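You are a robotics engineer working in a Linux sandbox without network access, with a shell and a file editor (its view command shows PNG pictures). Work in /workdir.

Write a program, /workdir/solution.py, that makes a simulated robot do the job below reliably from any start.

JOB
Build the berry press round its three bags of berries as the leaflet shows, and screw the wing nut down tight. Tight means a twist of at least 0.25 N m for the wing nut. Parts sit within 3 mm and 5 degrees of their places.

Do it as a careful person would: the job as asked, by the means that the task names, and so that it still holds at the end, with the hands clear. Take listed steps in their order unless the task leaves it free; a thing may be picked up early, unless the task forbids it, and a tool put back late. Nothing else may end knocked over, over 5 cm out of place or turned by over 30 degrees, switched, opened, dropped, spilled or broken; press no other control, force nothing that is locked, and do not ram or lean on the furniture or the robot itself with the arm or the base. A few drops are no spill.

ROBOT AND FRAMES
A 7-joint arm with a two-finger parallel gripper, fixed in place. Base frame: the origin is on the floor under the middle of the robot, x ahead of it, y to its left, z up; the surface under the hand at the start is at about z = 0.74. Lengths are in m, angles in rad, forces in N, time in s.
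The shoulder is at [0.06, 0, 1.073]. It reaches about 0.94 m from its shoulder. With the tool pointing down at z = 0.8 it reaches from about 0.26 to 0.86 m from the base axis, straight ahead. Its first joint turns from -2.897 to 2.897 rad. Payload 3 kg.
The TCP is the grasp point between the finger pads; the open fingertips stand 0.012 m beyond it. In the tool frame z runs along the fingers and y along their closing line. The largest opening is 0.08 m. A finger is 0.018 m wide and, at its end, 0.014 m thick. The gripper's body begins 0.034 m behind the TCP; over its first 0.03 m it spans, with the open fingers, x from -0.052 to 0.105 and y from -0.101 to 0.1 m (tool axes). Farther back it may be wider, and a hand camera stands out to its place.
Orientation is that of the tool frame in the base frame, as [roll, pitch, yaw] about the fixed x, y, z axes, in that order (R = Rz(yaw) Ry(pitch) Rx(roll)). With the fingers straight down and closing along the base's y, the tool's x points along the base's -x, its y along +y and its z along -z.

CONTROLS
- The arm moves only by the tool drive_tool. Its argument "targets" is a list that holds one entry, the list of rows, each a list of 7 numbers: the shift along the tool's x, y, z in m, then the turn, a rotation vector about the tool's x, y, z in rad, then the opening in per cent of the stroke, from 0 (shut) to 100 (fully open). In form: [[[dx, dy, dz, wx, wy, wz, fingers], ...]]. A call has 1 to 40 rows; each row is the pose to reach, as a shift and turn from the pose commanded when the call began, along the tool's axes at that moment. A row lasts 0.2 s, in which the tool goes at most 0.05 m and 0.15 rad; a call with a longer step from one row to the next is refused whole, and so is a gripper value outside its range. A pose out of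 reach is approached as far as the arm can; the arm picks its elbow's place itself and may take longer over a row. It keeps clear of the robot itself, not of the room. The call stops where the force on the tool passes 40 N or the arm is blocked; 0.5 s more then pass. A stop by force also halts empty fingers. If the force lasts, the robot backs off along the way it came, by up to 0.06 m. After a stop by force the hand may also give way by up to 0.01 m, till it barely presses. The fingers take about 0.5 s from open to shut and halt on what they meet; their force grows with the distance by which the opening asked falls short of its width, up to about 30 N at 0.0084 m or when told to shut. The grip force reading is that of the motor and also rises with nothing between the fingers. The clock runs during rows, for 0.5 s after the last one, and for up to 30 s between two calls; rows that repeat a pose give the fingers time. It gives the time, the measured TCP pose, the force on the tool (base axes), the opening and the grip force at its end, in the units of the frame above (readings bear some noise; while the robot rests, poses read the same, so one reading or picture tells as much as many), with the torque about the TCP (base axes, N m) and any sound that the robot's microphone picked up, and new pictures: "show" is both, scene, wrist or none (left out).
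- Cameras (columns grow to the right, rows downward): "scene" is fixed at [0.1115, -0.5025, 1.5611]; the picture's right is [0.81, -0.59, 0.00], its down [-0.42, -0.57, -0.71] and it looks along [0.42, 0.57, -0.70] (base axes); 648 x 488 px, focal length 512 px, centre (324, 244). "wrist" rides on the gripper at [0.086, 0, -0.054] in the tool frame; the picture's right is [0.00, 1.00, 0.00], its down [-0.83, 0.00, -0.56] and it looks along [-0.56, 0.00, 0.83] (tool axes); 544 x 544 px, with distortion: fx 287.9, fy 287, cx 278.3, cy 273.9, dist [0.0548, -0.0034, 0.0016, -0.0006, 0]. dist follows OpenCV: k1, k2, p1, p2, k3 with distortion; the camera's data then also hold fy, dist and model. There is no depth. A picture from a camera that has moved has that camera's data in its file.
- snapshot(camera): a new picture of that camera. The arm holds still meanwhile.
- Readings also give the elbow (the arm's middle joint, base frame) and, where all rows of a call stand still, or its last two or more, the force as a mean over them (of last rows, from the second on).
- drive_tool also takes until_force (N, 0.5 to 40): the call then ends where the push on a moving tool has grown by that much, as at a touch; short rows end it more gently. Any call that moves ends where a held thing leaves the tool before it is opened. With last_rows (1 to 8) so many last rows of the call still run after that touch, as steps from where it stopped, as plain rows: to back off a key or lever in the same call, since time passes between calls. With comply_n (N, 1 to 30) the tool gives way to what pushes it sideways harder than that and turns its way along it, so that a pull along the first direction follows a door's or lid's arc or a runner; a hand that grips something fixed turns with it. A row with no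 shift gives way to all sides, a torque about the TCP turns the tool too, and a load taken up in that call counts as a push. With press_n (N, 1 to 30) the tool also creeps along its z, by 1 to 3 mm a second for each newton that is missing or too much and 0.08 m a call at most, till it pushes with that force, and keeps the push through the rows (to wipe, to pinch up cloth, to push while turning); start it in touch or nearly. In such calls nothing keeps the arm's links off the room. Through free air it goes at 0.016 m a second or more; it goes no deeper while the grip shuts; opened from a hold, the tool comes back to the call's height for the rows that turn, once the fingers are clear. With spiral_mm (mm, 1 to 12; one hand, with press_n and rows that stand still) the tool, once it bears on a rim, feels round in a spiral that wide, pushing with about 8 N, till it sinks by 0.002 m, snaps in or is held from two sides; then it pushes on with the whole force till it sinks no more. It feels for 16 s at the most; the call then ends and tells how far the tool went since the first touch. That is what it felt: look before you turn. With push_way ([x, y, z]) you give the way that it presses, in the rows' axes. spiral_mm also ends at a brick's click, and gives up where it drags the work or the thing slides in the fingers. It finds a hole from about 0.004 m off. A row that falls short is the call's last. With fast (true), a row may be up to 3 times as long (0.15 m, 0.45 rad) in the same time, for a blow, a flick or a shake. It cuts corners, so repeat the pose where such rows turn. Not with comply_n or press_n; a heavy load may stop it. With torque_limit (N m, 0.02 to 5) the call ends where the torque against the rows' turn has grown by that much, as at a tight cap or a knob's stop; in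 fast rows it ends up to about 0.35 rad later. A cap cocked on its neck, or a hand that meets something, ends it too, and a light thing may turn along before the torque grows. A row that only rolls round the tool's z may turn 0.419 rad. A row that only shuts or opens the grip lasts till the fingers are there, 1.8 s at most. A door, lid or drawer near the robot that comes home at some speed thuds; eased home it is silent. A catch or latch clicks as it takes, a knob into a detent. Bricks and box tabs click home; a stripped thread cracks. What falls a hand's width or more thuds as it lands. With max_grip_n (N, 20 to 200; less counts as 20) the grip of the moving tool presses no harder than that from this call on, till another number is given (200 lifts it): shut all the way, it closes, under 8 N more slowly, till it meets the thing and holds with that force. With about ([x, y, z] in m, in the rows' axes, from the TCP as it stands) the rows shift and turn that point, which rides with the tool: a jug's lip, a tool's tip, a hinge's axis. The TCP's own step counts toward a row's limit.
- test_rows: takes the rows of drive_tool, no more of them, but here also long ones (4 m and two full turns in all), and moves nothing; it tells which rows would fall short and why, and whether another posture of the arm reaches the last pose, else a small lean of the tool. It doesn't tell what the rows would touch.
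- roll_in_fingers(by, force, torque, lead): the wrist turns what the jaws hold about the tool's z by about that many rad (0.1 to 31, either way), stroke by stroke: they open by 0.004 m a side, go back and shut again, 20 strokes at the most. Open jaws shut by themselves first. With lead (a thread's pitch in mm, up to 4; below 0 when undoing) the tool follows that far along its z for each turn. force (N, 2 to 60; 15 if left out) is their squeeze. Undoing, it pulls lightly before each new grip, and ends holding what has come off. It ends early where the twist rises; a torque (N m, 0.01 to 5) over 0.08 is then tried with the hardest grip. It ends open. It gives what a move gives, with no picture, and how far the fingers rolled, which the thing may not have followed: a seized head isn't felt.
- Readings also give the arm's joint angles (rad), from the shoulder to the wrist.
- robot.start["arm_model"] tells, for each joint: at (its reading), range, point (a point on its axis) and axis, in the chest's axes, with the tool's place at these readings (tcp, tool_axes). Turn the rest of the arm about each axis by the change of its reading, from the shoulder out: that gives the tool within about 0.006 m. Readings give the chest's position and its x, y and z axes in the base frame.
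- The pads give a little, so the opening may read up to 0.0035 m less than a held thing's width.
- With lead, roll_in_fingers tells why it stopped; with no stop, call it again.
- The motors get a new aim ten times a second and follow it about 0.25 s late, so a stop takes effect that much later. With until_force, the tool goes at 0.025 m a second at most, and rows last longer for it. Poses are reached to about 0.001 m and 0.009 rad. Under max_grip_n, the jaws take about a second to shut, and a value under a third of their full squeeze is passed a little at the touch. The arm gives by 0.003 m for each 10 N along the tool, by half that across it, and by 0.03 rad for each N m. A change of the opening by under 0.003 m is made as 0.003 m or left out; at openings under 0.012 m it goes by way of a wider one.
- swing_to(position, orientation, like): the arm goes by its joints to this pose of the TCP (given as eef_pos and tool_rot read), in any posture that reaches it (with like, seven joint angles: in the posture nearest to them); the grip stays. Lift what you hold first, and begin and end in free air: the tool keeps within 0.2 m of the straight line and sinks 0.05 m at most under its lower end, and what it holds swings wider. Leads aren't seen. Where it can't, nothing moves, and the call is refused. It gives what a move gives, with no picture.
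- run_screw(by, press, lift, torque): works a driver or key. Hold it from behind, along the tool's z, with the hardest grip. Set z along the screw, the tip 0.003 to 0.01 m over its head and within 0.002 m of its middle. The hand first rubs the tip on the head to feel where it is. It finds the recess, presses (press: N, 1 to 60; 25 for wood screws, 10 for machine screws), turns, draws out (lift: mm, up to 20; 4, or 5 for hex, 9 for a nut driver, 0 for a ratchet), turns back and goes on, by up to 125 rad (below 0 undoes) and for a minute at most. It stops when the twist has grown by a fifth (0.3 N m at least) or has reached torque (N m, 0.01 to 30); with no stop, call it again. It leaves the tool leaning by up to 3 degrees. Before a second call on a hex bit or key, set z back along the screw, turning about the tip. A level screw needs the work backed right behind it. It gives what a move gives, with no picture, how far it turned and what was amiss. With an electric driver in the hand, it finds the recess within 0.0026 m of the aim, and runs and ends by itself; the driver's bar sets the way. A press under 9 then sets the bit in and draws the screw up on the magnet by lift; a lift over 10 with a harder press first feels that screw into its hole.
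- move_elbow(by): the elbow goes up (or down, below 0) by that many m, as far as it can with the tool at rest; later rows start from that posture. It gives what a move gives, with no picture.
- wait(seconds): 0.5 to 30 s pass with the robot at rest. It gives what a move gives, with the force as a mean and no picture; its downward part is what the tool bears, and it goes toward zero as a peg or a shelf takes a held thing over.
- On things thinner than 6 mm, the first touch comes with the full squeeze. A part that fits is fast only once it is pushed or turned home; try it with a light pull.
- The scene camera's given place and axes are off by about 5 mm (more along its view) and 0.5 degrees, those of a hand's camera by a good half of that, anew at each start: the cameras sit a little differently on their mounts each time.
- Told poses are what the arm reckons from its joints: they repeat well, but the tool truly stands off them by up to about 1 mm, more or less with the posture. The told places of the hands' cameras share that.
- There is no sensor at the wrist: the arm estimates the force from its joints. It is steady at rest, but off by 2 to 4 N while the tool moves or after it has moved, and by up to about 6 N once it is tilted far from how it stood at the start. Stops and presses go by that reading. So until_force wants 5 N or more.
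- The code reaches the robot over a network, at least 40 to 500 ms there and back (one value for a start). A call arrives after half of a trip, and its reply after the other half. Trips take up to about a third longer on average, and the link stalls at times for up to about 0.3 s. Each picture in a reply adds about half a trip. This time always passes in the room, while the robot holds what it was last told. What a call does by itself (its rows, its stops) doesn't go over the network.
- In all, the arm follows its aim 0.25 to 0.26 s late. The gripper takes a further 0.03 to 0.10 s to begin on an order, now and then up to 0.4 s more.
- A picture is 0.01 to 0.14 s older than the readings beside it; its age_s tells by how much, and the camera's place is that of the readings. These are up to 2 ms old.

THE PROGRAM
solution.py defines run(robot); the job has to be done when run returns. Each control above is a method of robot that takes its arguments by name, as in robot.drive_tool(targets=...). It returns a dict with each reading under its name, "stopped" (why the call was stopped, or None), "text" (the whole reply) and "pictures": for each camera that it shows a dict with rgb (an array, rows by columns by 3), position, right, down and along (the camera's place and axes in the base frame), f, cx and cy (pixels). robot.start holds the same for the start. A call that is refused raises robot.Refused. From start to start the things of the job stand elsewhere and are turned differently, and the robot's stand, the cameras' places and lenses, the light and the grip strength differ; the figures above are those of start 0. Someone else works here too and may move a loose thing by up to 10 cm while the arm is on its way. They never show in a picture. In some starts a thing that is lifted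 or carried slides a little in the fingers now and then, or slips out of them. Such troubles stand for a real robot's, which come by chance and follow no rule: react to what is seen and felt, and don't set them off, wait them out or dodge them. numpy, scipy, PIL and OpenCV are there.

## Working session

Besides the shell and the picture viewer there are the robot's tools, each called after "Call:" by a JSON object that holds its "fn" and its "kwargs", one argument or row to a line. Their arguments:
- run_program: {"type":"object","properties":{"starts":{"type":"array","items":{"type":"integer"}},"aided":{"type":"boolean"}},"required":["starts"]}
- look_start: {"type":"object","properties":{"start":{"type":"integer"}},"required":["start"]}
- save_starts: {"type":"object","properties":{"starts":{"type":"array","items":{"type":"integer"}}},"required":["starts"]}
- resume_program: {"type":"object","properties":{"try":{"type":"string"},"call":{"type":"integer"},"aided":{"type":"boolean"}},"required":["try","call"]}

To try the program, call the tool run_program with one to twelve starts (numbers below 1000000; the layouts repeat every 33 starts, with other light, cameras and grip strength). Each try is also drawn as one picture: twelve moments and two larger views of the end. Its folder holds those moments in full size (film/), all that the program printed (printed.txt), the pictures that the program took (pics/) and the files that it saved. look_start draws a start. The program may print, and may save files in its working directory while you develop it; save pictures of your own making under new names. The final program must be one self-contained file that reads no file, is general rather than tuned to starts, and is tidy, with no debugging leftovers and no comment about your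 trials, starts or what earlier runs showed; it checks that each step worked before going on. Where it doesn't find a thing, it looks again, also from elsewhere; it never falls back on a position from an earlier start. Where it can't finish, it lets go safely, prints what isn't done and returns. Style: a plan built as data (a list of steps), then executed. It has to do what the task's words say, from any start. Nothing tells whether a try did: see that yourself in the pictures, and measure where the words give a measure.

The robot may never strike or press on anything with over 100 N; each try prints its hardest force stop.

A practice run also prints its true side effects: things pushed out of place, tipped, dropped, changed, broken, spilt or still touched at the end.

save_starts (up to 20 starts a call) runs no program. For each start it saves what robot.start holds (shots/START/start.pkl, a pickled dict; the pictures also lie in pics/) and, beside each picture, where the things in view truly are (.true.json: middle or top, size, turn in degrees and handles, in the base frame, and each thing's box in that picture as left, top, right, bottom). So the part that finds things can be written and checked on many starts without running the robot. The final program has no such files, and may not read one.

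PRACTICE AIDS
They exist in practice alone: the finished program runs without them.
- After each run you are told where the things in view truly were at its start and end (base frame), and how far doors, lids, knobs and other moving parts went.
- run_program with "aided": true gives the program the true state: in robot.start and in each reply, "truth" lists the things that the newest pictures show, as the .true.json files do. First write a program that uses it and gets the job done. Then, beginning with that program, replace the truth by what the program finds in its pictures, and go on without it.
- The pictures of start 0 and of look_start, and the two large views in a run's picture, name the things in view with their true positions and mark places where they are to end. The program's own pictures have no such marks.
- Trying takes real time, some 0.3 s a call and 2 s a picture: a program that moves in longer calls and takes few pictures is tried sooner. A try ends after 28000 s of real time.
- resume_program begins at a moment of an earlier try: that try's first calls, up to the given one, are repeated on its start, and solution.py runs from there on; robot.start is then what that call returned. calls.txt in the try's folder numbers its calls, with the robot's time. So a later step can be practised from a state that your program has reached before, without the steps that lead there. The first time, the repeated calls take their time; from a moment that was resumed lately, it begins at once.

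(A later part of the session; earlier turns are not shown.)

```bash
cd /workdir; cat dev/p6_job.py | sed -n 470,940p
```

```text
    def in_the_way(self, thing, hand):
        """The standing staves that keep the hand from a toppled bag."""
        staves = [t for t in self.loose if t.part is STAVES and thing.part is TOPPLED]
        return [t for t in staves if clearance(carry(hand, WHOLE_HAND), [(STAVE, t.pose)]) < 8 * MM]

    def choose_grip(self, thing, nearer=np.zeros(3)):
        """The best grip on the thing, if it and its surroundings were shifted by nearer; staves make way for a toppled bag."""
        part = thing.part
        things = [(SLOT if shape is STAVE and part is TOPPLED else shape, shifted(pose, nearer)) for shape, pose in self.scenery(thing)]

        def preference(hand):
            return (300 * hand[2, 3] + max(0.0, 10 * MM - clearance(carry(hand, WRIST), things)) / MM
                    + 3 * len(self.in_the_way(thing, shifted(hand, -nearer)))
                    + 8 * sum((hand[:3, 1] @ missed[:3, 1]) ** 2 for missed in thing.missed))

        best = self.handiest([shifted(thing.pose, nearer) @ grip for grip in part.grips], part.width + part.slack, things, preference)
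        return None if best is None else part.grips[best]

    def fetch(self, part):
        """Takes a part of this kind; what has fallen is set right first, and what is in the way is set aside."""
        blockers = []
        while not self.held or self.held.part is not part:
            if self.held:
                self.set_down()
            thing = blockers[0] if blockers else self.next_loose(part)
            if self.choose_grip(thing) is None and self.draw_near(thing):
                blockers = []
                continue
            try:
                grip = self.home_in(thing)
            except Trouble:     # the table is to be looked over again, without this sighting
                self.mirages.append(thing)
                if thing.part is STAVES and (not self.leads or self.tray_under(thing.pose) is None):
                    self.note_loss(part, thing.pose)
                self.loose = []
                raise
            blockers = self.in_the_way(thing, thing.pose @ grip)
            if thing.part in TO_TIP:
                self.tip_over(thing, grip)
            elif not blockers:
                self.grasp(thing, grip)

    def home_in(self, thing):
        """Looks closely until the hand is over the thing; gives the grip to take."""
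        part, grip = thing.part, self.choose_grip(thing)
        self.arm.opening = part.width + part.slack
        for _ in range(4):
            if grip is None:
                break
            expected = thing.pose
            if not (self.look_down_on(thing) if part.shape is LYING_BAG else self.close_look(thing, expected @ grip)):
                raise Trouble(f"the {part.shape.name} is not where it was seen")
            grip = self.choose_grip(thing)
            if grip is not None and apart(thing.pose, expected) < 15 * MM:
                return grip
        raise Trouble(f"the hand cannot get at the {part.shape.name}")

    def lower_onto(self, thing, hand):
        """Brings the open fingers down beside the thing; tells whether they got there."""
        above = carry(thing.pose, thing.part.shape.hull)[:, 2].max() - carry(hand, hand_points(0.0))[:, 2].min() + 6 * MM
        if angle_between(hand, self.arm.aim) > 30 * DEG:
            self.travel(shifted(hand, 0.07 * UP))
        self.go(at_height(hand, self.arm.aim[2, 3]), shifted(hand, above * UP), step=0.02)
        self.arm.centre(np.zeros(3), hand[:3, 3])
        if apart(self.arm.pose, hand) < 3 * MM:
            self.arm.feel((hand[2, 3] - self.arm.pose[2, 3]) * UP, 10)
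        return self.arm.pose[2, 3] - hand[2, 3] < 3 * MM

    def grasp(self, thing, grip):
        part, hand = thing.part, thing.pose @ grip
        if self.lower_onto(thing, hand):
            self.arm.jaws(0.0)
        if not -3.5 * MM < self.arm.gap - part.width < 3.5 * MM + part.askew:
            self.arm.jaws(part.width + part.slack)
            self.go(shifted(self.arm.aim, 0.05 * UP), step=0.02)
            thing.missed += (hand,)
            raise Trouble(f"the fingers missed the {part.shape.name}")
        self.loose.remove(thing)
        self.held = Thing(part, inverse(at_height(hand, self.arm.pose[2, 3])) @ thing.pose)
        self.taken_from, self.mirages = thing.pose, []
        if part.holder and self.tray_under(thing.pose) is not None and all(apart(thing.pose, pose) > 0.04 for _, pose in self.holders):
            self.holders.append((part.holder, thing.pose))
        self.go(shifted(self.arm.aim, 0.025 * UP), step=0.01, rest=0)

    def tip_over(self, thing, grip):
        """Leads the part's upper rear corner along an arc about its front edge, until it falls onto its next face."""
        lever = rear_corner(thing.part.shape) * [2, 0, 1] - TIPPING_DEPTH * UP
        arc = [spin([0, angle, 0]) @ lever - lever + (TIPPING_GAP, 0, 0) for angle in np.arange(0, 65, 8) * DEG]
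        if self.lower_onto(thing, thing.pose @ grip):
            self.go(*(thing.pose @ shifted(grip, by) for by in arc), step=2 * MM, rest=0)
        self.go(shifted(self.arm.aim, 0.05 * UP), step=0.02)
        thing.part, thing.pose = thing.part.becomes, thing.pose @ thing.part.righted

    def watch_held(self, view):
        """Measures how the part sits in the fingers."""
        part = self.held.part
        pose, score = track(view, part.shape, view.hand @ self.held.pose, self.press(), SLIDES, part.wobble, view.hand)
        if part is STAVES:
            pose, _ = refine([view], FOOTED_STAVE, swung_to_foot(view, pose), [], part.wobble, view.hand, reaches=(2.0, 1.5))
        if score > 0.3:
            self.held.pose = inverse(view.hand) @ pose

    def bare_place(self):
        """A roomy place for the part in the hand: on the table before the trays, or on the nearest tray."""
        part, places = self.held.part, []
        tray = min(self.trays, key=lambda pose: apart(pose, self.taken_from), default=None)
        for place in [tray @ spot for spot in part.spots] if part.spots and tray is not None else BARE_PLACES:
            hands = [place @ inverse(self.held.pose @ part.righted)]
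            if part is TOPPLED:     # either end may turn out to be the head
                hands += [place @ upright(yaw=end) @ LAID_OUT.grips[0] for end in BOTH_WAYS]
            aslant = abs(abs(twist(hands[-1])) - 98 * DEG)      # the wrist turns over most easily sideways
            if aslant < 36 * DEG and all(reachable(hand) and 0.29 < stretch(hand) < EASY_STRETCH for hand in hands):
                points = np.vstack([carry(hands[0] @ self.held.pose, part.shape.hull), *(carry(hand, WHOLE_HAND) for hand in hands)])
                run_out = (0.0, 0.03, 0.06) if part in ON_SIDE else (0.0,)
                room = min(clearance(points + ahead * place[:3, 0], self.scenery()) for ahead in run_out)
                if room > 5 * MM:
                    places.append((min(room, 0.04) + 0.25 * min(apart(place, frame()), 0.54) - 0.02 * aslant, place))
        if not places:
            raise Trouble(f"there is no room to set the {part.shape.name} down")
        return max(places, key=lambda option: option[0])[1]

    def set_down(self):
        """Sets the part in the hand down in the open; for a fallen one the hand turns over as far as it takes to right it."""
        part = self.held.part
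        if part in FALLEN and inverse(self.held.pose)[0, 3] < 0:
            self.held.pose, self.taken_from = (pose @ upright(yaw=math.pi) for pose in (self.held.pose, self.taken_from))
        place = self.bare_place()
        hand = place @ inverse(self.held.pose @ part.righted)
        erect = hand_at(hand[:3, 3] + 0.12 * UP, tilt_and_yaw(hand)[1])
        self.travel(erect)
        self.go(shifted(hand, 0.08 * UP))
        if part.kind is STAVES:
            self.watch_held(self.arm.look())
            hand = place @ inverse(self.held.pose @ part.righted)
        self.go(shifted(hand, 8 * MM * UP), step=0.02)
        self.arm.feel(-0.014 * UP, 7)
        self.check_hold()
        self.release()
        self.loose.append(Thing(part.becomes or part, place))
        self.go(erect)

    # -------- the tray

    def slide_tray(self, tray, distance):
        """Hooks both fingertips on the tray's near rim and slides it along its length; gives its new pose."""
        start, rim = (-0.148, -0.155) if distance < 0 else (-0.19, -0.179)
        hand = tray @ hand_at((start, 0, 0.0185), 0.0, -8 * DEG)
        self.arm.opening = 0.06
        self.travel(shifted(hand, 0.03 * UP))
        self.arm.feel(-0.03 * UP)
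        if self.arm.pose[2, 3] < hand[2, 3] + 4 * MM:
            self.arm.feel((rim - start + distance) * tray[:3, 0], 30)
            self.arm.shift(-math.copysign(6 * MM, distance) * tray[:3, 0])
        self.go(shifted(self.arm.aim, 0.05 * UP), step=0.02)
        moved = self.find_tray(tray @ upright(distance / 2))
        self.holders = [(shape, moved @ inverse(tray) @ pose if apart(pose, tray) < 0.2 else pose) for shape, pose in self.holders]
        if apart(moved, tray) < abs(distance) / 4:
            self.loose = []
            raise Trouble("the tray did not slide")
        return moved

    def find_tray(self, tray):
        """Measures a tray that is near the given pose."""
        view = self.look_from(self.viewpoint(tray[:3, 3], 0.4, 0.0, 0.0))
        found = sightings(view, TRAY, TABLE, tray[:3, 3], 0.13, self.press(), 3)
        if not found or found[0][0] < 0.4:
            raise Trouble("the tray is not to be seen")
        tray = turned_like(found[0][1], upright(), math.pi)
        self.trays = [pose for pose in self.trays if apart(pose, tray) > 0.25] + [tray]
        return tray

    def draw_near(self, thing):
        """Pulls the tray towards the robot, if that brings the thing on it within reach; tells whether it did."""
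        tray = self.tray_under(thing.pose)
        pulls = () if tray is None else np.arange(0.01, tray[0, 3] - 0.42, 0.01)        # any farther, and it would overhang the table
        distance = next((pull for pull in pulls if self.choose_grip(thing, -pull * tray[:3, 0]) is not None), None)
        if distance is None:
            return False
        tray = self.find_tray(tray)
        self.tray_home = tray if self.tray_home is None else self.tray_home
        self.slide_tray(tray, -distance - 0.015)
        self.survey()
        return True

    def return_tray(self):
        """Pushes a tray that was drawn near back to its place."""
        if self.tray_home is None:
            return
        tray = self.find_tray(min(self.trays + [self.tray_home @ upright(-0.1)], key=lambda pose: apart(pose, self.tray_home)))
        for _ in range(3):
            distance = (inverse(tray) @ self.tray_home)[0, 3]
            if distance < 0.02:
                self.tray_home = None
                return
            tray = self.slide_tray(tray, distance - 0.008)
        raise Trouble("the tray did not slide back")

    # -------- fitting a part

    def lowest(self, seat):
        """How low the held part's underside can go at its seat before the hand would touch the press."""
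        part = self.held.part
        points = carry(self.pan @ seat @ inverse(self.held.pose), hand_points(part.width + 12 * MM))
        for rise in np.arange(-3, 30, 0.5) * MM:
            if clearance(points + rise * UP, self.press()) > part.room:
                return seat[2, 3] + rise
        return math.inf

    def choose_turn(self, seat):
        """The seat, turned in the one of its equal ways that suits the hand best."""
        part = self.held.part
        seats = [seat @ upright(yaw=turn) for turn in part.turns]
        hands = [self.pan @ at_height(pose, max(pose[2, 3], part.engaged)) @ inverse(self.held.pose) for pose in seats]

        def preference(hand):
            cost = 0.0 if reachable(at_height(hand, self.safe_height(hand, True))) else math.inf
            if part is NUTS:        # leaves the wrist room for half a turn
                cost += 5 * abs(twist(hand) - 135 * DEG)
            return cost

        best = self.handiest(hands, part.width + 12 * MM, self.press(), preference)
        if best is None:
            raise Trouble(f"the hand cannot bring the {part.shape.name} to its place")
        return seats[best]

    def hover(self, seat, height):
        return self.pan @ at_height(seat, height) @ inverse(self.held.pose)

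    def insert(self, seat):
        """Lowers the held part into its seat, until it may be let go; gives the seat as turned."""
        part = self.held.part
        for aside in SEARCH:
            seat = self.choose_turn(seat)
            self.travel(self.hover(seat, SPINDLE_TOP + 0.02))
            view = self.arm.look()
            self.watch_held(view)
            if not self.watch_pan(view):
                continue
            self.go(self.hover(seat, SPINDLE_TOP + 0.02), self.hover(seat, part.entry + 8 * MM), step=0.03)
            if part.entry < SPINDLE_TOP and not self.watch_pan(self.arm.look()):
                continue
            self.arm.centre(self.held.pose[:3, 3], carry(self.pan @ seat, aside * part.play))
            self.arm.feel((TABLE + self.lowest(seat) - self.underside()) * UP)
            self.check_hold()
            if self.underside() < TABLE + part.engaged:
                return seat
            self.go(shifted(self.arm.aim, (TABLE + part.entry + 8 * MM - self.underside()) * UP), step=0.01)
        raise Trouble(f"the {part.shape.name} does not go into its place")

    def underside(self):
        return (self.arm.pose @ self.held.pose)[2, 3]

    def release(self):
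        self.arm.jaws(self.held.part.width + self.held.part.askew + 12 * MM)
        self.held = None
        self.go(shifted(self.arm.aim, 0.02 * UP), shifted(self.arm.aim, 0.085 * UP), step=0.02, rest=1)

    def inspect(self, part, seat):
        """Looks whether the part sits in its seat, and mends small faults; if it sits askew, it counts as loose again."""
        sigma = (3 * MM, 3 * MM, 1e-5, 1e-5, 1e-5, 1e-5) if part is BAGS else (1.5 * MM, 1.5 * MM, 3 * MM, 0.02, 0.02, 0.03)
        middle = part.shape.hull[:, 2].max() / 2 * UP
        askew = []
        for turn in (None, 0.0, 120 * DEG, 0.0, 120 * DEG):
            if turn is not None:
                self.travel(self.viewpoint(carry(self.pan @ seat, 2 * middle), 0.22, turn, 0.0))
            view = self.arm.look()
            self.built.append(Thing(part, seat))
            try:
                still = self.watch_pan(view)
            finally:
                self.built.pop()
            goal = self.pan @ seat
            pose, score = track(view, part.shape, goal, self.press(), NUDGES if part is BAGS else PERCHES, sigma)
            if not still or score < 0.35:
                continue
            off = carry(pose, middle) - carry(goal, middle)
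            skew = tilt_of(pose) if part is NUTS else angle_between(turned_like(pose, goal, part.shape.period), goal)
            miss = np.linalg.norm(off) if skew < 4.5 * DEG else math.inf
            if miss < part.tolerance or part is STAVES and miss < 9 * MM and self.tap_home(goal):
                self.built.append(Thing(part, seat))
                return
            if part is HOOPS and miss < 9 * MM and abs(off[2]) < 2 * MM:
                self.centre_hoop(goal, off * [1, 1, 0])
                continue
            askew.append(Thing(part, pose))
            if len(askew) == 2:
                break
        self.loose += askew[-1:]
        raise Trouble(f"the {part.shape.name} does not sit in its place")

    def centre_hoop(self, goal, off):
        """Pushes the hoop back to the middle from outside, with the shut fingertips."""
        angle = math.atan2(off[1], off[0])
        hands = [hand_at(goal[:3, 3] + 89.6 * MM * heading(angle) + 25 * MM * UP, angle + turn) for turn in BOTH_WAYS]
        best = self.handiest(hands, 0.0, self.press())
        if best is not None:
            back = off + 6 * MM * heading(angle)
            self.arm.opening = 0.0
            self.travel(shifted(hands[best], back))
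            self.arm.feel(hands[best][:3, 3] - self.arm.pose[:3, 3], 8)
            self.go(shifted(self.arm.aim, back), shifted(self.arm.aim, back + 0.06 * UP), step=0.02)

    def tap_home(self, stave):
        """Presses on the stave's top with the shut fingertips; tells whether it then stands at its full depth."""
        hand = min((stave @ hand_at(127 * MM * UP, yaw) for yaw in BOTH_WAYS),
                   key=lambda hand: angle_between(hand, self.arm.aim) + 9 * (not reachable(hand)))
        self.arm.opening = 0.0
        self.travel(shifted(hand, 0.02 * UP))
        self.arm.feel(-0.022 * UP, 14)
        height = self.arm.pose[2, 3] - hand[2, 3]
        self.go(shifted(hand, 0.05 * UP), step=0.02)
        return height < 1.5 * MM

    def fit(self, part, seat):
        self.fetch(part)
        seat = self.insert(seat)
        self.release()
        self.inspect(part, seat)

    # -------- the nut

    def start_nut(self, part, seat):
        """Sets the nut on the spindle and gives it its first half turn."""
        self.fetch(part)
        self.insert(seat)
        self.half_turn(0.2)
        seat = self.nut_in_hand()
        self.release()
        self.inspect(part, seat)

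    def nut_in_hand(self):
        pose = inverse(self.pan) @ self.arm.pose @ self.held.pose
        return upright(z=pose[2, 3], yaw=yaw_of(pose))

    def half_turn(self, step):
        """Turns the held nut clockwise as far as the wrist goes; tells whether it met resistance."""
        return self.arm.roll(min(math.pi, twist(self.arm.aim) - TWIST_RANGE[0]), step, press_n=5, torque_limit=TIGHT)

    def watch_nut(self, nut):
        """Looks at the nut from above, the wrist wound back; gives the hand's pose for the next grip."""
        def grip():
            return max((self.pan @ nut.pose @ grip for grip in nut.part.grips), key=lambda hand: twist(hand) * reachable(hand))

        for _ in range(4):
            above = shifted(grip(), 0.03 * UP)
            if apart(above, self.arm.aim) < 0.01:
                self.arm.roll(twist(self.arm.aim) - twist(above), 0.4)
            else:
                self.travel(above)
            view = self.arm.look()
            if self.watch_pan(view):
                pose, score = track(view, NUT, self.pan @ nut.pose, self.press()[:-1], TURNS, (MM, MM, 3 * MM, 0.01, 0.01, 1.0))
                if score > 0.35:
                    pose = inverse(self.pan) @ pose
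                    nut.pose = upright(z=pose[2, 3], yaw=yaw_of(pose))
                    return grip()
        raise Trouble("the nut is not to be seen on the spindle")

    def screw_down(self, seat_height):
        """Runs the nut down by half turns, with a look before each new grip, and tightens it."""
        arm, nut, tight = self.arm, self.built[-1], False
        for _ in range(24):
            hand = self.watch_nut(nut)
            down = nut.pose[2, 3] < seat_height + 2.2 * MM
            if tight and down:
                return
            arm.settle()
            self.go(shifted(hand, 0.03 * UP))
            arm.feel(-0.03 * UP, 12)
            if arm.pose[2, 3] < hand[2, 3] + 3 * MM:
                arm.jaws(0.0)
            if abs(arm.gap - nut.part.width) < 3.5 * MM:
                self.held = Thing(nut.part, inverse(hand) @ self.pan @ nut.pose)
                stopped = self.half_turn(0.15 if down else 0.3)
                tight = stopped and down and self.holds_twist()
                if stopped and not down:
                    arm.roll(max(-math.pi, twist(arm.aim) - TWIST_RANGE[1]), 0.2, torque_limit=2 * TIGHT)
                nut.pose, self.held = self.nut_in_hand(), None
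            arm.jaws(nut.part.width + 14 * MM)
            self.go(at_height(arm.aim, hand[2, 3] + 0.03), step=0.02)
        raise Trouble("the nut does not get tight")

    def holds_twist(self):
        """Winds on in small steps until the fingers bear on the wings with well over the twist asked."""
        for _ in range(45):
            if twist(self.arm.aim) < TWIST_RANGE[0] or self.arm.roll(0.022):
                break
            if self.arm.reading["wrist_torque"][2] > TIGHT + 0.1:
                return True
        return False

    # -------- ending

    def let_go(self):
        """Sets down what is still in the hand and leaves the hand clear above the table."""
        if self.held:
            hand = self.taken_from @ inverse(self.held.pose)
            self.travel(shifted(hand, 0.03 * UP))
            self.arm.feel(-0.032 * UP)
            self.release()
        self.go(at_height(self.arm.aim, max(self.arm.aim[2, 3], TABLE + 0.3)))


def on_ring(radius, angle, z):
    return upright(*(radius * heading(angle))[:2], z, angle + math.pi / 2)


# Seats are in the pan's frame, whose x points to the spout.
PLAN = [
    ("find the pan and the parts", Job.survey, ()),
    ("measure the pan and the camera", Job.calibrate, ()),
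    *((f"stand bag {k + 1} between the ribs", Job.fit, (BAGS, on_ring(34 * MM, angle, FLOOR))) for k, angle in enumerate(RIBS + 60 * DEG)),
    *((f"stand stave {k + 1} in its socket", Job.fit, (STAVES, on_ring(69.7 * MM, angle, FLOOR))) for k, angle in enumerate(SOCKETS)),
    ("leave the staves' tray where it stood", Job.return_tray, ()),
    ("put the hoop over the staves", Job.fit, (HOOPS, upright(z=133.5 * MM))),
    ("lay the board on the bags", Job.fit, (BOARDS, upright(z=114 * MM, yaw=math.pi / 2))),
    ("put the block on the board", Job.fit, (BLOCKS, upright(z=142 * MM))),
    ("put the washer on the block", Job.fit, (WASHERS, upright(z=172 * MM))),
    ("start the wing nut on the spindle", Job.start_nut, (NUTS, upright(z=178 * MM))),
    ("screw the wing nut down tight", Job.screw_down, (178 * MM,)),
    ("leave the other tray where it stood", Job.return_tray, ()),
]
ATTEMPTS = 10


def carry_out(job, name, action, arguments):
    for _ in range(ATTEMPTS):
        try:
            action(job, *arguments)
            return True
        except (Trouble, ValueError, cv2.error) as trouble:
            print(f"{name}: {trouble}")
    return False


def run(robot):
    job = Job(robot)
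    left = list(PLAN)
    while left and carry_out(job, *left[0]):
        left.pop(0)
    carry_out(job, "let go", Job.let_go, ())
    print("Not done: " + "; ".join(name for name, *_ in left) if left else "The press is built and the wing nut is tight.")
```

```bash
cd /workdir; cat dev/p5_arm.py; cat dev/p1_geo.py
```

```text
# ---------------------------------------------------------------- the arm

FULLY_OPEN = 0.08
SHOULDER = np.array([0.06, 0.0, 1.073])
SHORTEST_STRETCH, LONGEST_STRETCH = 0.26, 0.708
EASY_STRETCH = 0.69
TWIST_RANGE = (-104 * DEG, 186 * DEG)
HAND_BODY = np.vstack([grid(span(18, 9), span(100, 6.25), (-34,)), grid((-18, 18), span(100, 10), (-45, -57, -70)),
                       grid((-52, -40, -28), (-16, -8, 0, 8, 16), (-45, -63, -82)), grid((75, 90, 105), (-13, 0, 13), (-52,)),
                       *(grid((x,), (-8, 0, 8), (z,)) for x, z in ((30, -86), (40, -83), (50, -79), (60, -75), (70, -71)))]) * MM
WRIST = np.vstack([circle(58, -z, 32)[:, :3] for z in (100, 112, *range(125, 301, 25))])


class Trouble(Exception):
    """Something did not go as planned; the step may be tried again."""


def hand_points(opening):
    half = opening / 2 / MM
    finger = np.vstack([grid((-9, 0, 9), (half, half + 7, half + 14), (12, 3, -6)),
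                        grid((-10, 0, 10), (half + 6, half + 13, half + 20), (-18,)), grid((-11, 11), (half + 26,), (-28,))])
    return np.vstack([finger * MM, finger * [MM, -MM, MM], HAND_BODY])


WHOLE_HAND = np.vstack([WRIST, hand_points(FULLY_OPEN)])


def bearing(hand):
    return math.atan2(hand[1, 3] - SHOULDER[1], hand[0, 3] - SHOULDER[0])


def tilt_and_yaw(hand):
    """Splits the hand's orientation; the yaw is unwrapped into the range of the last joint."""
    back = -hand[:3, 2]
    axis = np.cross(UP, back)
    tilt = axis / (np.linalg.norm(axis) + 1e-12) * math.atan2(np.linalg.norm(axis), back[2])
    yaw = yaw_of(spin(-tilt) @ hand[:3, :3] @ spin([0, math.pi, 0]))
    middle = bearing(hand) + sum(TWIST_RANGE) / 2
    return tilt, middle + wrapped(yaw - middle)


def twist(hand):
    """The turn of the hand against its bearing from the shoulder."""
    return tilt_and_yaw(hand)[1] - bearing(hand)


def stretch(hand):
    """How far the wrist's centre is from the shoulder."""
    along = hand[:3, 2]
    way = SHOULDER - (hand[:3, 3] - 0.207 * along)
    return math.hypot(np.linalg.norm(way - (way @ along) * along) - 0.088, way @ along)


def reachable(hand):
    return SHORTEST_STRETCH < stretch(hand) < LONGEST_STRETCH and TWIST_RANGE[0] < twist(hand) < TWIST_RANGE[1]


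def between(start, end, share):
    (tilt0, yaw0), (tilt1, yaw1) = tilt_and_yaw(start), tilt_and_yaw(end)
    level = hand_at(start[:3, 3] + share * (end[:3, 3] - start[:3, 3]), yaw0 + share * (yaw1 - yaw0))
    return frame(level[:3, 3], spin(tilt0 + share * (tilt1 - tilt0)) @ level[:3, :3])


def angle_between(one, other):
    return float(Rotation.from_matrix(one[:3, :3].T @ other[:3, :3]).magnitude())


class Arm:
    def __init__(self, robot):
        self.robot, self.reading = robot, robot.start
        self.aim = self.pose
        self.opening = FULLY_OPEN
        picture = robot.start["pictures"]["wrist"]
        axes = Rotation.from_matrix(np.column_stack([picture[key] for key in ("right", "down", "along")])).as_matrix()
        self.mount = inverse(self.pose) @ frame(picture["position"], axes)

    @property
    def pose(self):
        return frame(self.reading["eef_pos"], Rotation.from_euler("xyz", self.reading["tool_rot"]).as_matrix())

    @property
    def gap(self):
        return self.reading["finger_gap"]

    def drive(self, poses, **options):
        """Sends poses as rows; tells why the arm stopped short, or None."""
        for first in range(0, len(poses), 40):
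            batch = poses[first:first + 40]
            steps = [inverse(self.aim) @ pose for pose in batch]
            rows = [[*map(float, step[:3, 3]), *map(float, Rotation.from_matrix(step[:3, :3]).as_rotvec()),
                     100 * self.opening / FULLY_OPEN] for step in steps]
            try:
                self.reading = self.robot.drive_tool(targets=[rows], **options)
            except self.robot.Refused as refusal:
                raise Trouble(f"a move was refused: {refusal}") from None
            if self.reading["stopped"]:
                self.aim = self.pose
                return self.reading["stopped"]
            self.aim = at_height(batch[-1], self.pose[2, 3]) if "press_n" in options else batch[-1]
        return None

    def settle(self):
        """In free air the hand is where it was told to be: corrects the reckoning of that aim."""
        strayed = np.linalg.norm(self.pose[:3, 3] - self.aim[:3, 3]) > 2 * MM or angle_between(self.pose, self.aim) > 0.025
        self.aim = between(self.aim, self.pose, 1.0 if strayed else 0.25)

    def move(self, *targets, step=0.045, rest=1, **options):
        """Goes along straight lines through the targets."""
        poses, start = [], self.aim
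        for target in targets:
            (tilt0, yaw0), (tilt1, yaw1) = tilt_and_yaw(start), tilt_and_yaw(target)
            count = math.ceil(max(np.linalg.norm(target[:3, 3] - start[:3, 3]) / step,
                                  (np.linalg.norm(tilt1 - tilt0) + abs(yaw1 - yaw0)) / 0.14, 1))
            poses += [between(start, target, (k + 1) / count) for k in range(count)] + [target] * rest
            start = target
        return self.drive(poses, **options)

    def shift(self, by, **options):
        return self.move(shifted(self.aim, by), **options)

    def feel(self, by, force=9.0):
        """Shifts slowly and stops at a touch."""
        start = self.aim
        if self.shift(by, step=2.5 * MM, rest=0, until_force=force):
            self.aim = shifted(start, by * ((self.pose[:3, 3] - start[:3, 3]) @ by) / (by @ by))

    def roll(self, angle, step=0.3, **options):
        count = max(1, math.ceil(abs(angle) / step))
        return self.drive([self.aim @ upright(yaw=angle * (k + 1) / count) for k in range(count)], **options)

    def jaws(self, opening):
        self.opening = min(opening, FULLY_OPEN)
        self.drive([self.aim] * 2)

    def centre(self, point, target):
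        """Brings a point that rides with the hand over the target; a small hop frees the joints from sticking."""
        for _ in range(3):
            error = (target - carry(self.pose, point)) * [1, 1, 0]
            if np.linalg.norm(error) < 0.5 * MM:
                return
            self.move(shifted(self.aim, error + 4 * MM * UP), shifted(self.aim, error), rest=1)

    def contorted(self):
        """Whether the upper arm has rolled so far that the elbow would swing out sideways."""
        return abs(self.reading["joint angles"][2]) > 0.9

    def unwind(self, hand):
        """Swings to the pose with the elbow up."""
        try:
            self.reading = self.robot.swing_to(position=hand[:3, 3].tolist(),
                                               orientation=Rotation.from_matrix(hand[:3, :3]).as_euler("xyz").tolist(),
                                               like=[bearing(hand), 0.2, 0.0, 1.8, 0.0, 1.1, -twist(hand)])
        except self.robot.Refused:
            return
        self.aim = self.pose

    def look(self):
        return View(self.robot.snapshot(camera="wrist")["pictures"]["wrist"], self.pose, self.mount, self.gap)


"""Builds the berry press round its three bags and screws the wing nut down.

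Everything is found with the wrist camera by matching edge models of the parts.
Poses are 4 x 4 matrices in the base frame; a part's origin is the middle of its underside.
"""
import itertools
import math
from dataclasses import dataclass

import cv2
import numpy as np
from scipy.spatial.transform import Rotation

MM = 0.001
DEG = math.pi / 180
UP = np.array([0.0, 0.0, 1.0])
TABLE = 0.74


# ---------------------------------------------------------------- poses

def spin(vector):
    return Rotation.from_rotvec(vector).as_matrix()


def frame(place=(0, 0, 0), axes=np.eye(3)):
    pose = np.eye(4)
    pose[:3, :3], pose[:3, 3] = axes, place
    return pose


def upright(x=0.0, y=0.0, z=0.0, yaw=0.0):
    return frame((x, y, z), spin(UP * yaw))


def step_of(six):
    """Poses for shifts and rotation vectors, one or many."""
    six = np.asarray(six, float)
    pose = np.tile(np.eye(4), six.shape[:-1] + (1, 1))
    pose[..., :3, :3], pose[..., :3, 3] = spin(six[..., 3:]), six[..., :3]
    return pose


def inverse(pose):
    return frame(-pose[:3, :3].T @ pose[:3, 3], pose[:3, :3].T)


def carry(pose, points):
    return points @ np.swapaxes(pose[..., :3, :3], -1, -2) + (pose[:, None, :3, 3] if pose.ndim == 3 else pose[:3, 3])


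def shifted(pose, by):
    return frame(pose[:3, 3] + by, pose[:3, :3])


def at_height(pose, z):
    return shifted(pose, UP * (z - pose[2, 3]))


def yaw_of(pose):
    return math.atan2(pose[1, 0], pose[0, 0])


def heading(angle):
    return np.array([math.cos(angle), math.sin(angle), 0.0])


def wrapped(angle, period=2 * math.pi):
    return (angle + period / 2) % period - period / 2


def apart(one, other):
    return float(np.linalg.norm(one[:2, 3] - other[:2, 3]))


def tilt_of(pose):
    return math.acos(min(1.0, pose[2, 2]))


def turned_like(pose, other, period):
    """The pose, turned about its axis as near to the other as its symmetry allows."""
    turn = yaw_of(inverse(pose) @ other)
    return pose @ upright(yaw=turn - (wrapped(turn, period) if period else 0.0))


def hand_at(place, yaw=0.0, lean=0.0):
    """Fingers down, the camera on the side opposite to yaw, the hand leaning towards yaw."""
    return frame(place, spin(UP * yaw) @ spin([0, lean + math.pi, 0]))


def grid(*axes):
    return np.stack(np.meshgrid(*axes, indexing="ij"), -1).reshape(-1, len(axes))


def span(half, step):
    return np.arange(-round(half / step), round(half / step) + 1) * step
```

```bash
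cd /workdir; cat dev/p2_shapes.py dev/p4_find.py
```

```text
# ---------------------------------------------------------------- solids and their edges (sizes in mm)

def line(start, end, spacing=2.5):
    """Points along an edge, each with the edge's direction."""
    start, end = np.array(start, float), np.array(end, float)
    length = np.linalg.norm(end - start)
    count = max(2, round(length / spacing))
    points = start + ((np.arange(count) + 1.0) / (count + 1))[:, None] * (end - start)
    return np.hstack([points * MM, np.tile((end - start) / length, (count, 1))])


def circle(radius, z, count=None):
    angle = np.linspace(0, 2 * math.pi, count or max(20, round(2.2 * radius)), endpoint=False)
    cos, sin = np.cos(angle), np.sin(angle)
    return np.column_stack([radius * MM * cos, radius * MM * sin, z * MM + 0 * cos, -sin, cos, 0 * cos])


def outline(corners, z, spacing=2.5):
    return np.vstack([line((*a, z), (*b, z), spacing) for a, b in zip(corners, corners[1:] + corners[:1])])


def placed(pose, edges):
    return np.hstack([carry(pose, edges[:, :3]), edges[:, 3:] @ pose[:3, :3].T])


def turned(edges, angles):
    return np.vstack([placed(upright(yaw=angle), edges) for angle in angles])


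class Box:
    def __init__(self, x, y, z):
        self.sides = np.array([x, y, z], float)
        self.low, self.high = self.sides.T * MM

    def face(self, level=1):
        (x0, x1), (y0, y1), z = self.sides
        return outline([(x0, y0), (x1, y0), (x1, y1), (x0, y1)], z[level])

    def edges(self):
        x, y, z = self.sides
        posts = [line((a, b, z[0]), (a, b, z[1]), 4) for a in x for b in y]
        return np.vstack([self.face(0), self.face(1), *posts])

    def distance(self, points):
        out = np.maximum(self.low - points, points - self.high)
        return np.linalg.norm(np.maximum(out, 0), axis=-1) + np.minimum(out.max(-1), 0)

    def hides(self, eye, points, skin):
        way = points - eye + 1e-12
        a, b = (self.low + skin - eye) / way, (self.high - skin - eye) / way
        return np.maximum(np.minimum(a, b).max(1), 0) < np.minimum(np.maximum(a, b).min(1), 1)


class Tube:
    def __init__(self, inner, outer, z):
        self.inner, self.outer, self.low, self.high = inner * MM, outer * MM, z[0] * MM, z[1] * MM

    def edges(self):
        return np.vstack([circle(self.outer / MM, z / MM) for z in (self.low, self.high)])

    def distance(self, points):
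        radius = np.hypot(points[..., 0], points[..., 1])
        out = np.stack([np.maximum(radius - self.outer, self.inner - radius if self.inner else -1),
                        np.maximum(self.low - points[..., 2], points[..., 2] - self.high)], -1)
        return np.linalg.norm(np.maximum(out, 0), axis=-1) + np.minimum(out.max(-1), 0)

    def hides(self, eye, points, skin):
        way = points - eye + 1e-12
        a, b = (self.low + skin - eye[2]) / way[:, 2], (self.high - skin - eye[2]) / way[:, 2]
        first, last = np.maximum(np.minimum(a, b), 0), np.minimum(np.maximum(a, b), 1)
        nearest = np.clip(-(way[:, :2] @ eye[:2]) / (way[:, :2] ** 2).sum(1), first, last)
        radii = [np.linalg.norm(eye[:2] + t[:, None] * way[:, :2], axis=1) for t in (first, last, nearest)]
        return (first < last) & (radii[2] < self.outer - skin) & (np.maximum(*radii[:2]) > self.inner + skin)

    def flanks(self, eye):
        """The two straight edges of the outline as seen from the eye."""
        reach = math.hypot(*eye[:2])
        if reach < 1.05 * self.outer:
            return np.zeros((0, 6))
        side = math.acos(self.outer / reach)
        post = line((self.outer / MM, 0, self.low / MM), (self.outer / MM, 0, self.high / MM))
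        return turned(post, math.atan2(eye[1], eye[0]) + np.array([side, -side]))


class Slanted:
    """A solid in another pose."""

    def __init__(self, solid, pose):
        self.solid, self.pose, self.back = solid, pose, inverse(pose)

    def edges(self):
        return placed(self.pose, self.solid.edges())

    def distance(self, points):
        return self.solid.distance(carry(self.back, points))

    def hides(self, eye, points, skin):
        return self.solid.hides(carry(self.back, eye), carry(self.back, points), skin)

    def flanks(self, eye):
        return placed(self.pose, self.solid.flanks(carry(self.back, eye)))


class Shape:
    """A part: its solids, the level outline by which it is searched, its other edges and its paint.

    period is the turn about its axis after which it looks the same, 0 for a round part.
    """

    def __init__(self, name, solids, top, more=(), period=0.0, barrel=None, paint=None, spots=None):
        self.name, self.solids, self.period, self.barrel, self.paint = name, solids, period, barrel, paint
        self.top = np.vstack(top)
        self.angular = bool(np.abs(np.sum(self.top[:, :2] * self.top[:, 3:5], axis=1)).max() > MM)
        self.edges = np.vstack([self.top, *more])
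        self.hull = np.vstack([solid.edges()[:, :3] for solid in solids])
        self.spots = None if spots is None else spots[:, :3]

    def edges_from(self, eye):
        return self.edges if self.barrel is None else np.vstack([self.edges, self.barrel.flanks(eye)])


def clearance(points, things):
    near = [(shape, pose) for shape, pose in things if np.linalg.norm(points[0, :2] - pose[:2, 3]) < 0.36]
    return min([solid.distance(carry(inverse(pose), points)).min() for shape, pose in near for solid in shape.solids], default=1.0)


def overlap(one, other, depth=MM):
    return min(clearance(carry(a[1], a[0].hull), [b]) for a, b in ((one, other), (other, one))) < -depth


SOCKETS = np.arange(10) * 36 * DEG
RIBS = np.arange(3) * 120 * DEG
SOCKET_EDGES = np.vstack([line((r, -w, 51), (r, w, 51), 5) for r, w in ((60.45, 11.5), (64.15, 11.5), (75.2, 15), (79.55, 15))]
                         + [line((65, w, 51), (75, w, 51)) for w in (-17.45, 17.45)])
PAN_MARKS = np.vstack([turned(line((12, w, 44.5), (58, w, 44.5)), RIBS) for w in (-1.5, 1.5)]
                      + [line((106, w, 36), (125, w, 35), 1) for w in (-6.1, 6.1)])
PAN = Shape("pan", [Tube(99.6, 103.75, (36, 56)), Tube(0, 103.75, (28, 36)), Tube(0, 6, (36, 191))],
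            [circle(103.75, 56), circle(99.6, 56, 110)], [circle(4.2, 194), turned(SOCKET_EDGES, SOCKETS), PAN_MARKS[::2]],
            period=36 * DEG, paint="red", spots=np.vstack([circle(101.7, 56, 30), circle(89, 36, 60)]))

TRAY_RIM = [Box((-169, 169), sorted((s * 138, s * 142.5)), (0, 13.4)) for s in (-1, 1)]
TRAY_RIM += [Box(sorted((s * 164.5, s * 169)), (-142.5, 142.5), (0, 13.4)) for s in (-1, 1)]
TRAY = Shape("tray", TRAY_RIM,
             [line((s * 169.2, -125, 13.4), (s * 169.2, 125, 13.4), 4) for s in (-1, 1)]
             + [line((-150, s * 142.5, 13.4), (150, s * 142.5, 13.4), 4) for s in (-1, 1)],
             period=180 * DEG, paint="slate", spots=outline([(-158, -132), (158, -132), (158, 132), (-158, 132)], 4, 20))

BAG = Shape("bag", [Tube(0, 20, (0, 76)), Tube(0, 22, (7.5, 60))], [circle(5.55, 78.4, 28), circle(2.5, 78.4, 16)],
            [circle(20, 76, 30), circle(22, 7.5, 40)], barrel=Tube(0, 23, (12, 66)),
            paint="purple", spots=np.vstack([circle(10, 77, 12), circle(15, 76.5, 20)]))

LYING_BAG = Shape("lying bag", [Box((-38, 38), (-22, 22), (0, 22)), Box((-33, 33), (-14, 14), (0, 44))],
                  [outline([(39, -15), (39, 15), (31, 23), (-31, 23), (-39, 15), (-39, -15), (-31, -23), (31, -23)], 23)],
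                  period=180 * DEG, paint="purple", spots=grid(span(25, 5), (-8, 0, 8), [44]) * MM)

POSTS = [(x, y) for x in (-17, 17) for y in (-5, 5)]
STAVE = Shape("stave", [Box((-17, 17), (-5, 5), (0, 113.5)), Box((-15.5, 15.5), (-3.5, 3.5), (0, 115))],
              [outline([(-17, -5), (17, -5), (17, 5), (-17, 5)], 113.5, 2)],
              [outline([(-15.5, -3.5), (15.5, -3.5), (15.5, 3.5), (-15.5, 3.5)], 115, 3), *(line((*at, 20), (*at, 113), 4) for at in POSTS)],
              period=180 * DEG, paint="wood",
              spots=np.vstack([line((-15, 0, 115), (15, 0, 115))]
                              + [line((x, y, 25), (x, y, 110), 10) for x, y in ((17, 0), (-17, 0), (0, 5), (0, -5))]))

FOOTED_STAVE = Shape("stave", STAVE.solids, [STAVE.edges], [line((x, -4, 2.5), (x, 4, 2.5), 0.5) for x in (-17, 17)])


def fallen_stave(half, height):
    """The ends are sampled densely, since they alone fix the stave along its length."""
    top, bottom = ([line((-57, y, z), (57, y, z), 3) for y in (-half, half)]
                   + [line((x, -0.8 * half, z), (x, 0.8 * half, z), half / count) for x in (-57, 57)] for z, count in ((height, 9), (0, 4)))
    return Shape("fallen stave", [Box((-57, 57), (-half, half), (0, height))], top, bottom, period=180 * DEG, paint="wood",
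                 spots=grid(span(50, 10), (-0.6 * half, 0, 0.6 * half), [height]) * MM)


FLAT_STAVE, EDGE_STAVE = fallen_stave(17, 10), fallen_stave(5, 34)

SLOT_PLACES = grid((-73.5, 11.5), span(100, 50), [4]) * MM     # on the tray that holds the staves
SLOT_WALLS = [Box((-17, 17), y, (0, 21)) for y in ((-10.7, -6.3), (6.3, 10.7))]
SLOT = Shape("slot", SLOT_WALLS, [wall.face() for wall in SLOT_WALLS])

HOOP = Shape("hoop", [Tube(66.7, 81.1, (17.5, 21)), Tube(78, 81.1, (0, 21))], [circle(66.7, 21), circle(81.1, 21)],
             [circle(83, 0, 60)])

BATTENS = [Box((-40, 40), y, (14, 27)) for y in ((-23, -11), (11, 23))]
BOARD = Shape("board", [Tube(6.6, 61.5, (0, 14)), *BATTENS], [circle(61.5, 14), circle(6.6, 14)],
              [circle(61.5, 0, 50), *(batten.face() for batten in BATTENS)],
              period=180 * DEG, paint="wood", spots=circle(53, 14, 40))

BLOCK = Shape("block", [Tube(6.6, 26, (0, 30))], [circle(26, 30), circle(7.7, 30)], [circle(26, 0, 40)],
              barrel=Tube(0, 26, (0, 30)), paint="wood", spots=circle(17, 30))

WASHER = Shape("washer", [Tube(6.6, 20, (0, 6))], [circle(20, 6), circle(7.2, 6)], [circle(20, 0, 30)],
               paint="brass", spots=circle(14, 6))

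PEDESTAL = Shape("pedestal", [Tube(0, 12, (-8, 0))], [circle(12, 0)])      # under the washer on its tray

WING_EDGES = np.vstack([line((18, y, 26.5), (36, y, 32.5), 1.5) for y in (-3.7, 3.7)] + [line((41, -3.7, 31), (41, 3.7, 31))])
NUT = Shape("nut", [Tube(6, 16, (0, 26)), Box((16, 41), (-3.7, 3.7), (12, 26)), Box((-41, -16), (-3.7, 3.7), (12, 26))],
            [circle(16, 26), circle(6.6, 26)], [circle(16, 0, 30), turned(WING_EDGES, (0, math.pi))],
            period=180 * DEG, barrel=Tube(0, 16, (0, 26)), paint="iron",
            spots=np.vstack([circle(12, 26), turned(line((20, 0, 27), (36, 0, 32.5)), (0, math.pi))]))
WING_FACE = [(16, 5), (36.5, 11.5), (38.5, 14), (41, 27), (39.5, 30.5), (36, 32), (16, 26)]
WING_FACES = np.vstack([line((side * x0, 3.7, z0), (side * x1, 3.7, z1), 1.5)
                        for side in (1, -1) for (x0, z0), (x1, z1) in zip(WING_FACE, WING_FACE[1:])])


def tumbled(shape, pitch, roll=0, more=()):
    """The shape resting on its barrel, tipped back by pitch so that its underside faces x; in degrees."""
    radius, height = shape.barrel.outer / MM, shape.barrel.high / MM
    pose = frame(axes=spin([0, -pitch * DEG, 0])) @ upright(z=-shape.barrel.high / 2, yaw=(roll - 90) * DEG)
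    pose = shifted(pose, -carry(pose, shape.barrel.edges()[:, :3])[:, 2].min() * UP)
    edges = np.vstack([*(circle(r, z) for r in (radius, 6.6) for z in (0, height)), *more])
    lying = Shape("lying " + shape.name, [Slanted(solid, pose) for solid in shape.solids], [placed(pose, edges)], period=360 * DEG,
                  barrel=Slanted(shape.barrel, pose), paint=shape.paint, spots=placed(pose, circle(radius, height / 2)))
    edges = lying.edges_from(UP)
    lying.top = edges[~np.any([solid.hides(UP, edges[:, :3], 0.3 * MM) for solid in lying.solids], 0)]
    return lying


LYING_BLOCK = tumbled(BLOCK, 90)
LYING_NUTS = [tumbled(NUT, 90, roll, [WING_FACES]) for roll in (0, -12, 12)]
UPSET_NUT = tumbled(NUT, 154, 0, [WING_FACES])


# ---------------------------------------------------------------- finding parts

RESTING = (0.01, 0.01, 1e-5, 1e-5, 1e-5, 0.1)
ROUGHLY_RESTING = (0.01, 0.01, 0.004, 0.004, 0.004, 0.1)
ANYHOW = (0.01, 0.01, 0.01, 0.1, 0.1, 0.1)
UNROLLED = (0.01, 0.01, 0.01, 1e-5, 0.1, 0.1)
SHIFTS = grid(span(7 * MM, MM), span(7 * MM, MM), span(8 * MM, 2 * MM), [0], [0], span(1.5 * DEG, 1.5 * DEG))


def sweep(view, shape, z, around, half, count):
    """The likeliest poses of the shape standing at height z, from its top outline alone."""
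    level = z + shape.top[:, 2].mean()
    size = float(np.abs(shape.top[:, :2]).max()) * 1.1
    pitch = max(0.7 * MM, (view.eye[2] - level) / view.focal[0], (half + size) / 260, size / 60)
    axis = span(half + size, pitch)
    places = np.dstack([*np.meshgrid(axis + around[0], axis + around[1]), np.full((len(axis), len(axis)), level)])
    uv = view.project(places)
    field = edge_field(sample(view.tone, uv), 1.0) * (sample(view.free, uv) > 0.99)[..., None]
    yaws = np.arange(0, shape.period, min(1.8 * pitch / size, 7.5 * DEG)) if shape.angular else [0.0]
    reach = round(1.45 * size / pitch)
    maps = []
    for yaw in yaws:
        top = turned(shape.top, [yaw])
        kernel = np.zeros((2 * reach + 1, 2 * reach + 1, 2), np.float32)
        cells = np.round(top[:, :2] / pitch).astype(int) + reach
        np.add.at(kernel, (cells[:, 1], cells[:, 0]), doubled(top[:, 3:5]) / len(top))
        maps.append(sum(cv2.filter2D(field[..., k], -1, kernel[..., k], borderType=cv2.BORDER_CONSTANT) for k in (0, 1)))
    best, which = np.max(maps, 0), np.argmax(maps, 0)
    peaks = (best == cv2.dilate(best, np.ones((7, 7)))) & (best > 0.12) & (np.abs(places[..., :2] - around[:2]).max(-1) < half)
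    cells = np.argwhere(peaks)[np.argsort(-best[peaks])][:count]
    return [upright(*places[i, j, :2], z, yaws[which[i, j]]) for i, j in cells]


def spout_scores(view, pan, others):
    """How well the ribs and the spout fit for each of the turns that leave the sockets alike."""
    poses = [pan @ upright(yaw=angle) for angle in SOCKETS]
    return np.array([view.scores(PAN_MARKS[view.shows(carry(pose, PAN_MARKS[:, :3]), [(PAN, pose), *others])], pose, view.sharp)
                     for pose in poses])


def sightings(view, shape, z, around, half, others, count=6, sigma=RESTING):
    """Scores and poses of what looks like the shape standing at height z, the best first."""
    likely = [pose for pose in sweep(view, shape, z, around, half, 12 * count)
              if clearance(carry(pose, shape.hull[::4]), others) > -6 * MM and view.painted(shape, pose, others)]
    if shape.angular:
        likely.sort(key=lambda pose: -view.scores(view.edges(shape, pose, []), pose, view.soft + view.sharp))
    found = []
    for pose in likely[:count]:
        if shape.period and not shape.angular:
            poses = pose @ step_of(np.outer(np.arange(0, shape.period, 1.5 * DEG), [0, 0, 0, 0, 0, 1]))
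            pose = poses[np.argmax(view.scores(shape.edges, poses, view.sharp + view.soft))]
        pose, score = refine([view], shape, pose, others, sigma)
        if shape is PAN:
            pose, score = track(view, shape, pose, others, SHIFTS, sigma)
            pose, score = refine([view], shape, pose @ upright(yaw=SOCKETS[np.argmax(spout_scores(view, pose, others))]), others, sigma)
        if view.painted(shape, pose, others):
            in_sight = view.shows(carry(pose, shape.top[:, :3]), others).mean()
            found.append((score * min(1.0, in_sight / 0.6), pose))
    return sorted(found, key=lambda sighting: -sighting[0])


def track(view, shape, pose, others, offsets, sigma, pivot=None):
    """Fits a shape that is near the given pose, beginning from the best of a set of offsets."""
    pivot = frame(pose[:3, 3]) if pivot is None else pivot
    edges = view.edges(shape, pose, others)
    if len(edges) < 12:
        return pose, 0.0
    edges = edges[::max(1, len(edges) // 110)]
    scores = view.scores(edges, pivot @ step_of(offsets) @ inverse(pivot) @ pose, view.soft + view.sharp)
    cost = 0.02 * np.linalg.norm(offsets / np.array(sigma), axis=1)
    fits = [refine([view], shape, pose, others, sigma, pivot, start) for start in (np.zeros(6), offsets[np.argmax(scores - cost)])]
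    return fits[1] if fits[1][1] > fits[0][1] + 0.03 else fits[0]


def calibrate(views, poses, mount):
    """The camera's true seat on the hand and the pan's pose, from views of the pan with a fit each."""
    guess = at_height(upright(*np.mean([pose[:3, 3] for pose in poses], 0), yaw_of(poses[-1])), TABLE)
    sigma = np.array([2 * MM] * 3 + [0.003] * 3 + [0.02, 0.02, 1e-6, 0.1])
    values = np.zeros(10)
    for reach in (2.0, 2.0, 1.5, 1.5):
        edges = [view.edges(PAN, pose, []) for view, pose in zip(views, poses)]
        snapped = [view.snap(seen, pose, reach) for view, seen, pose in zip(views, edges, poses)]

        def misfit(x):
            seat, pan = mount @ step_of(x[:6]), guess @ upright(*x[6:])
            return np.concatenate([((view.project(carry(pan, seen[:, :3]), seat) - found) * normal).sum(1)
                                   for view, seen, (found, normal, _) in zip(views, edges, snapped)])

        for slack in (4.0, reach / 3):
            values = descend(misfit, np.concatenate([weight for *_, weight in snapped]) / 4, values, sigma, slack)
        poses = [guess @ upright(*values[6:])] * len(views)
        for view in views:
            view.mount = mount @ step_of(values[:6])
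    return views[0].mount, poses[0]


def triangulate(views, shape, pose, others):
    """Fits a shape, as sighted in the last view, to all views: at any height and a little tilted."""
    middle = carry(pose, shape.top[:, :3].mean(0))
    ray = (views[-1].eye - middle) / np.linalg.norm(views[-1].eye - middle)
    poses = np.array([shifted(pose, ray * nearer) for nearer in span(24 * MM, MM)])
    scores = sum(view.scores(view.edges(shape, pose, others), poses, view.soft + view.sharp) for view in views)
    pose = poses[np.argmax(scores)]
    pivot = frame(carry(pose, shape.top[:, :3].mean(0)))
    return refine(views, shape, pose, others, ANYHOW, pivot, reaches=(4.0, 3.0, 2.0, 1.5))[::-1]


def anneal(views, shape, pose, others):
    """Fits a stave that may lie at any slant, by drawing poses ever closer to the best ones so far; it seldom lies rolled."""
    draw, spread = np.random.default_rng(0), np.array([10 * MM, 8 * MM, 12 * MM, 0.25, 0.25, 0.08])
    local = frame(-shape.top[:, :3].mean(0))
    pivot, best = pose @ inverse(local), np.zeros((1, 6))
    fields = [edge_field(view.tone, 5.0) * view.free[..., None] + view.soft for view in views]
    for share in (1.0, 0.6, 0.4, 0.3, 0.2, 0.14, 0.1, 0.06, 0.04):
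        offsets = best[draw.integers(len(best), size=2000)] + share * spread * draw.normal(size=(2000, 6))
        edges = [view.edges(shape, pivot @ step_of(best[0]) @ local, others)[::2] for view in views]
        scores = sum(view.scores(seen, pivot @ step_of(offsets) @ local, field if share > 0.15 else view.soft)
                     for view, seen, field in zip(views, edges, fields) if len(seen))
        best = offsets[np.argsort(-scores)[:40]]
    fits = []
    for start in (pivot, pivot @ step_of(best[0])):
        level = start @ step_of([0, 0, 0, -math.atan2(start[2, 1], start[2, 2]), 0, 0])
        fits += [refine(views, shape, at @ local, others, sigma, at)[::-1] for at, sigma in ((start, ANYHOW), (level, UNROLLED))]
    return max(fits, key=lambda fit: fit[0] - 0.2 * abs(fit[1][2, 1]) + 0.1 * lies_there(views, shape, fit[1], others))


def lies_there(views, shape, pose, others):
    """Whether a stave can lie in this pose, and has its colour and both its ends in the pictures."""
    if tilt_of(pose) > 50 * DEG or carry(pose, shape.hull)[:, 2].min() < TABLE - 3 * MM:
        return False
    ends = [shape.top[shape.top[:, 0] * side > 56 * MM] for side in (1, -1)]
    return (not any(overlap((shape, pose), other, 3 * MM) for other in others)
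            and sum(view.painted(shape, pose, others) for view in views) >= 2
            and all(max(view.scores(end, pose, view.sharp + view.soft) for view in views) > 0.3 for end in ends))


def swung_to_foot(view, pose):
    """Swings a held stave about the pads until its near face ends at the first step in colour down that face."""
    side = math.copysign(17 * MM, carry(inverse(pose), view.eye)[0])
    swings = span(4 * DEG, 0.1 * DEG)
    poses = view.hand @ step_of(np.outer(swings, [0, 0, 0, 0, 1, 0])) @ inverse(view.hand) @ pose
    uv = view.project(carry(poses, grid([side], span(3 * MM, MM), [2.5 * MM])))
    if uv[0, 0, 1] < uv[-1, 0, 1]:
        poses, uv = poses[::-1], uv[::-1]
    steps = np.linalg.norm(sample(view.tone, uv + [0, 1.5]) - sample(view.tone, uv - [0, 1.5]), axis=2).mean(1)
    first = np.argmax(steps > 0.12)
    return poses[first + np.argmax(steps[first:first + 12])] if first else pose
```

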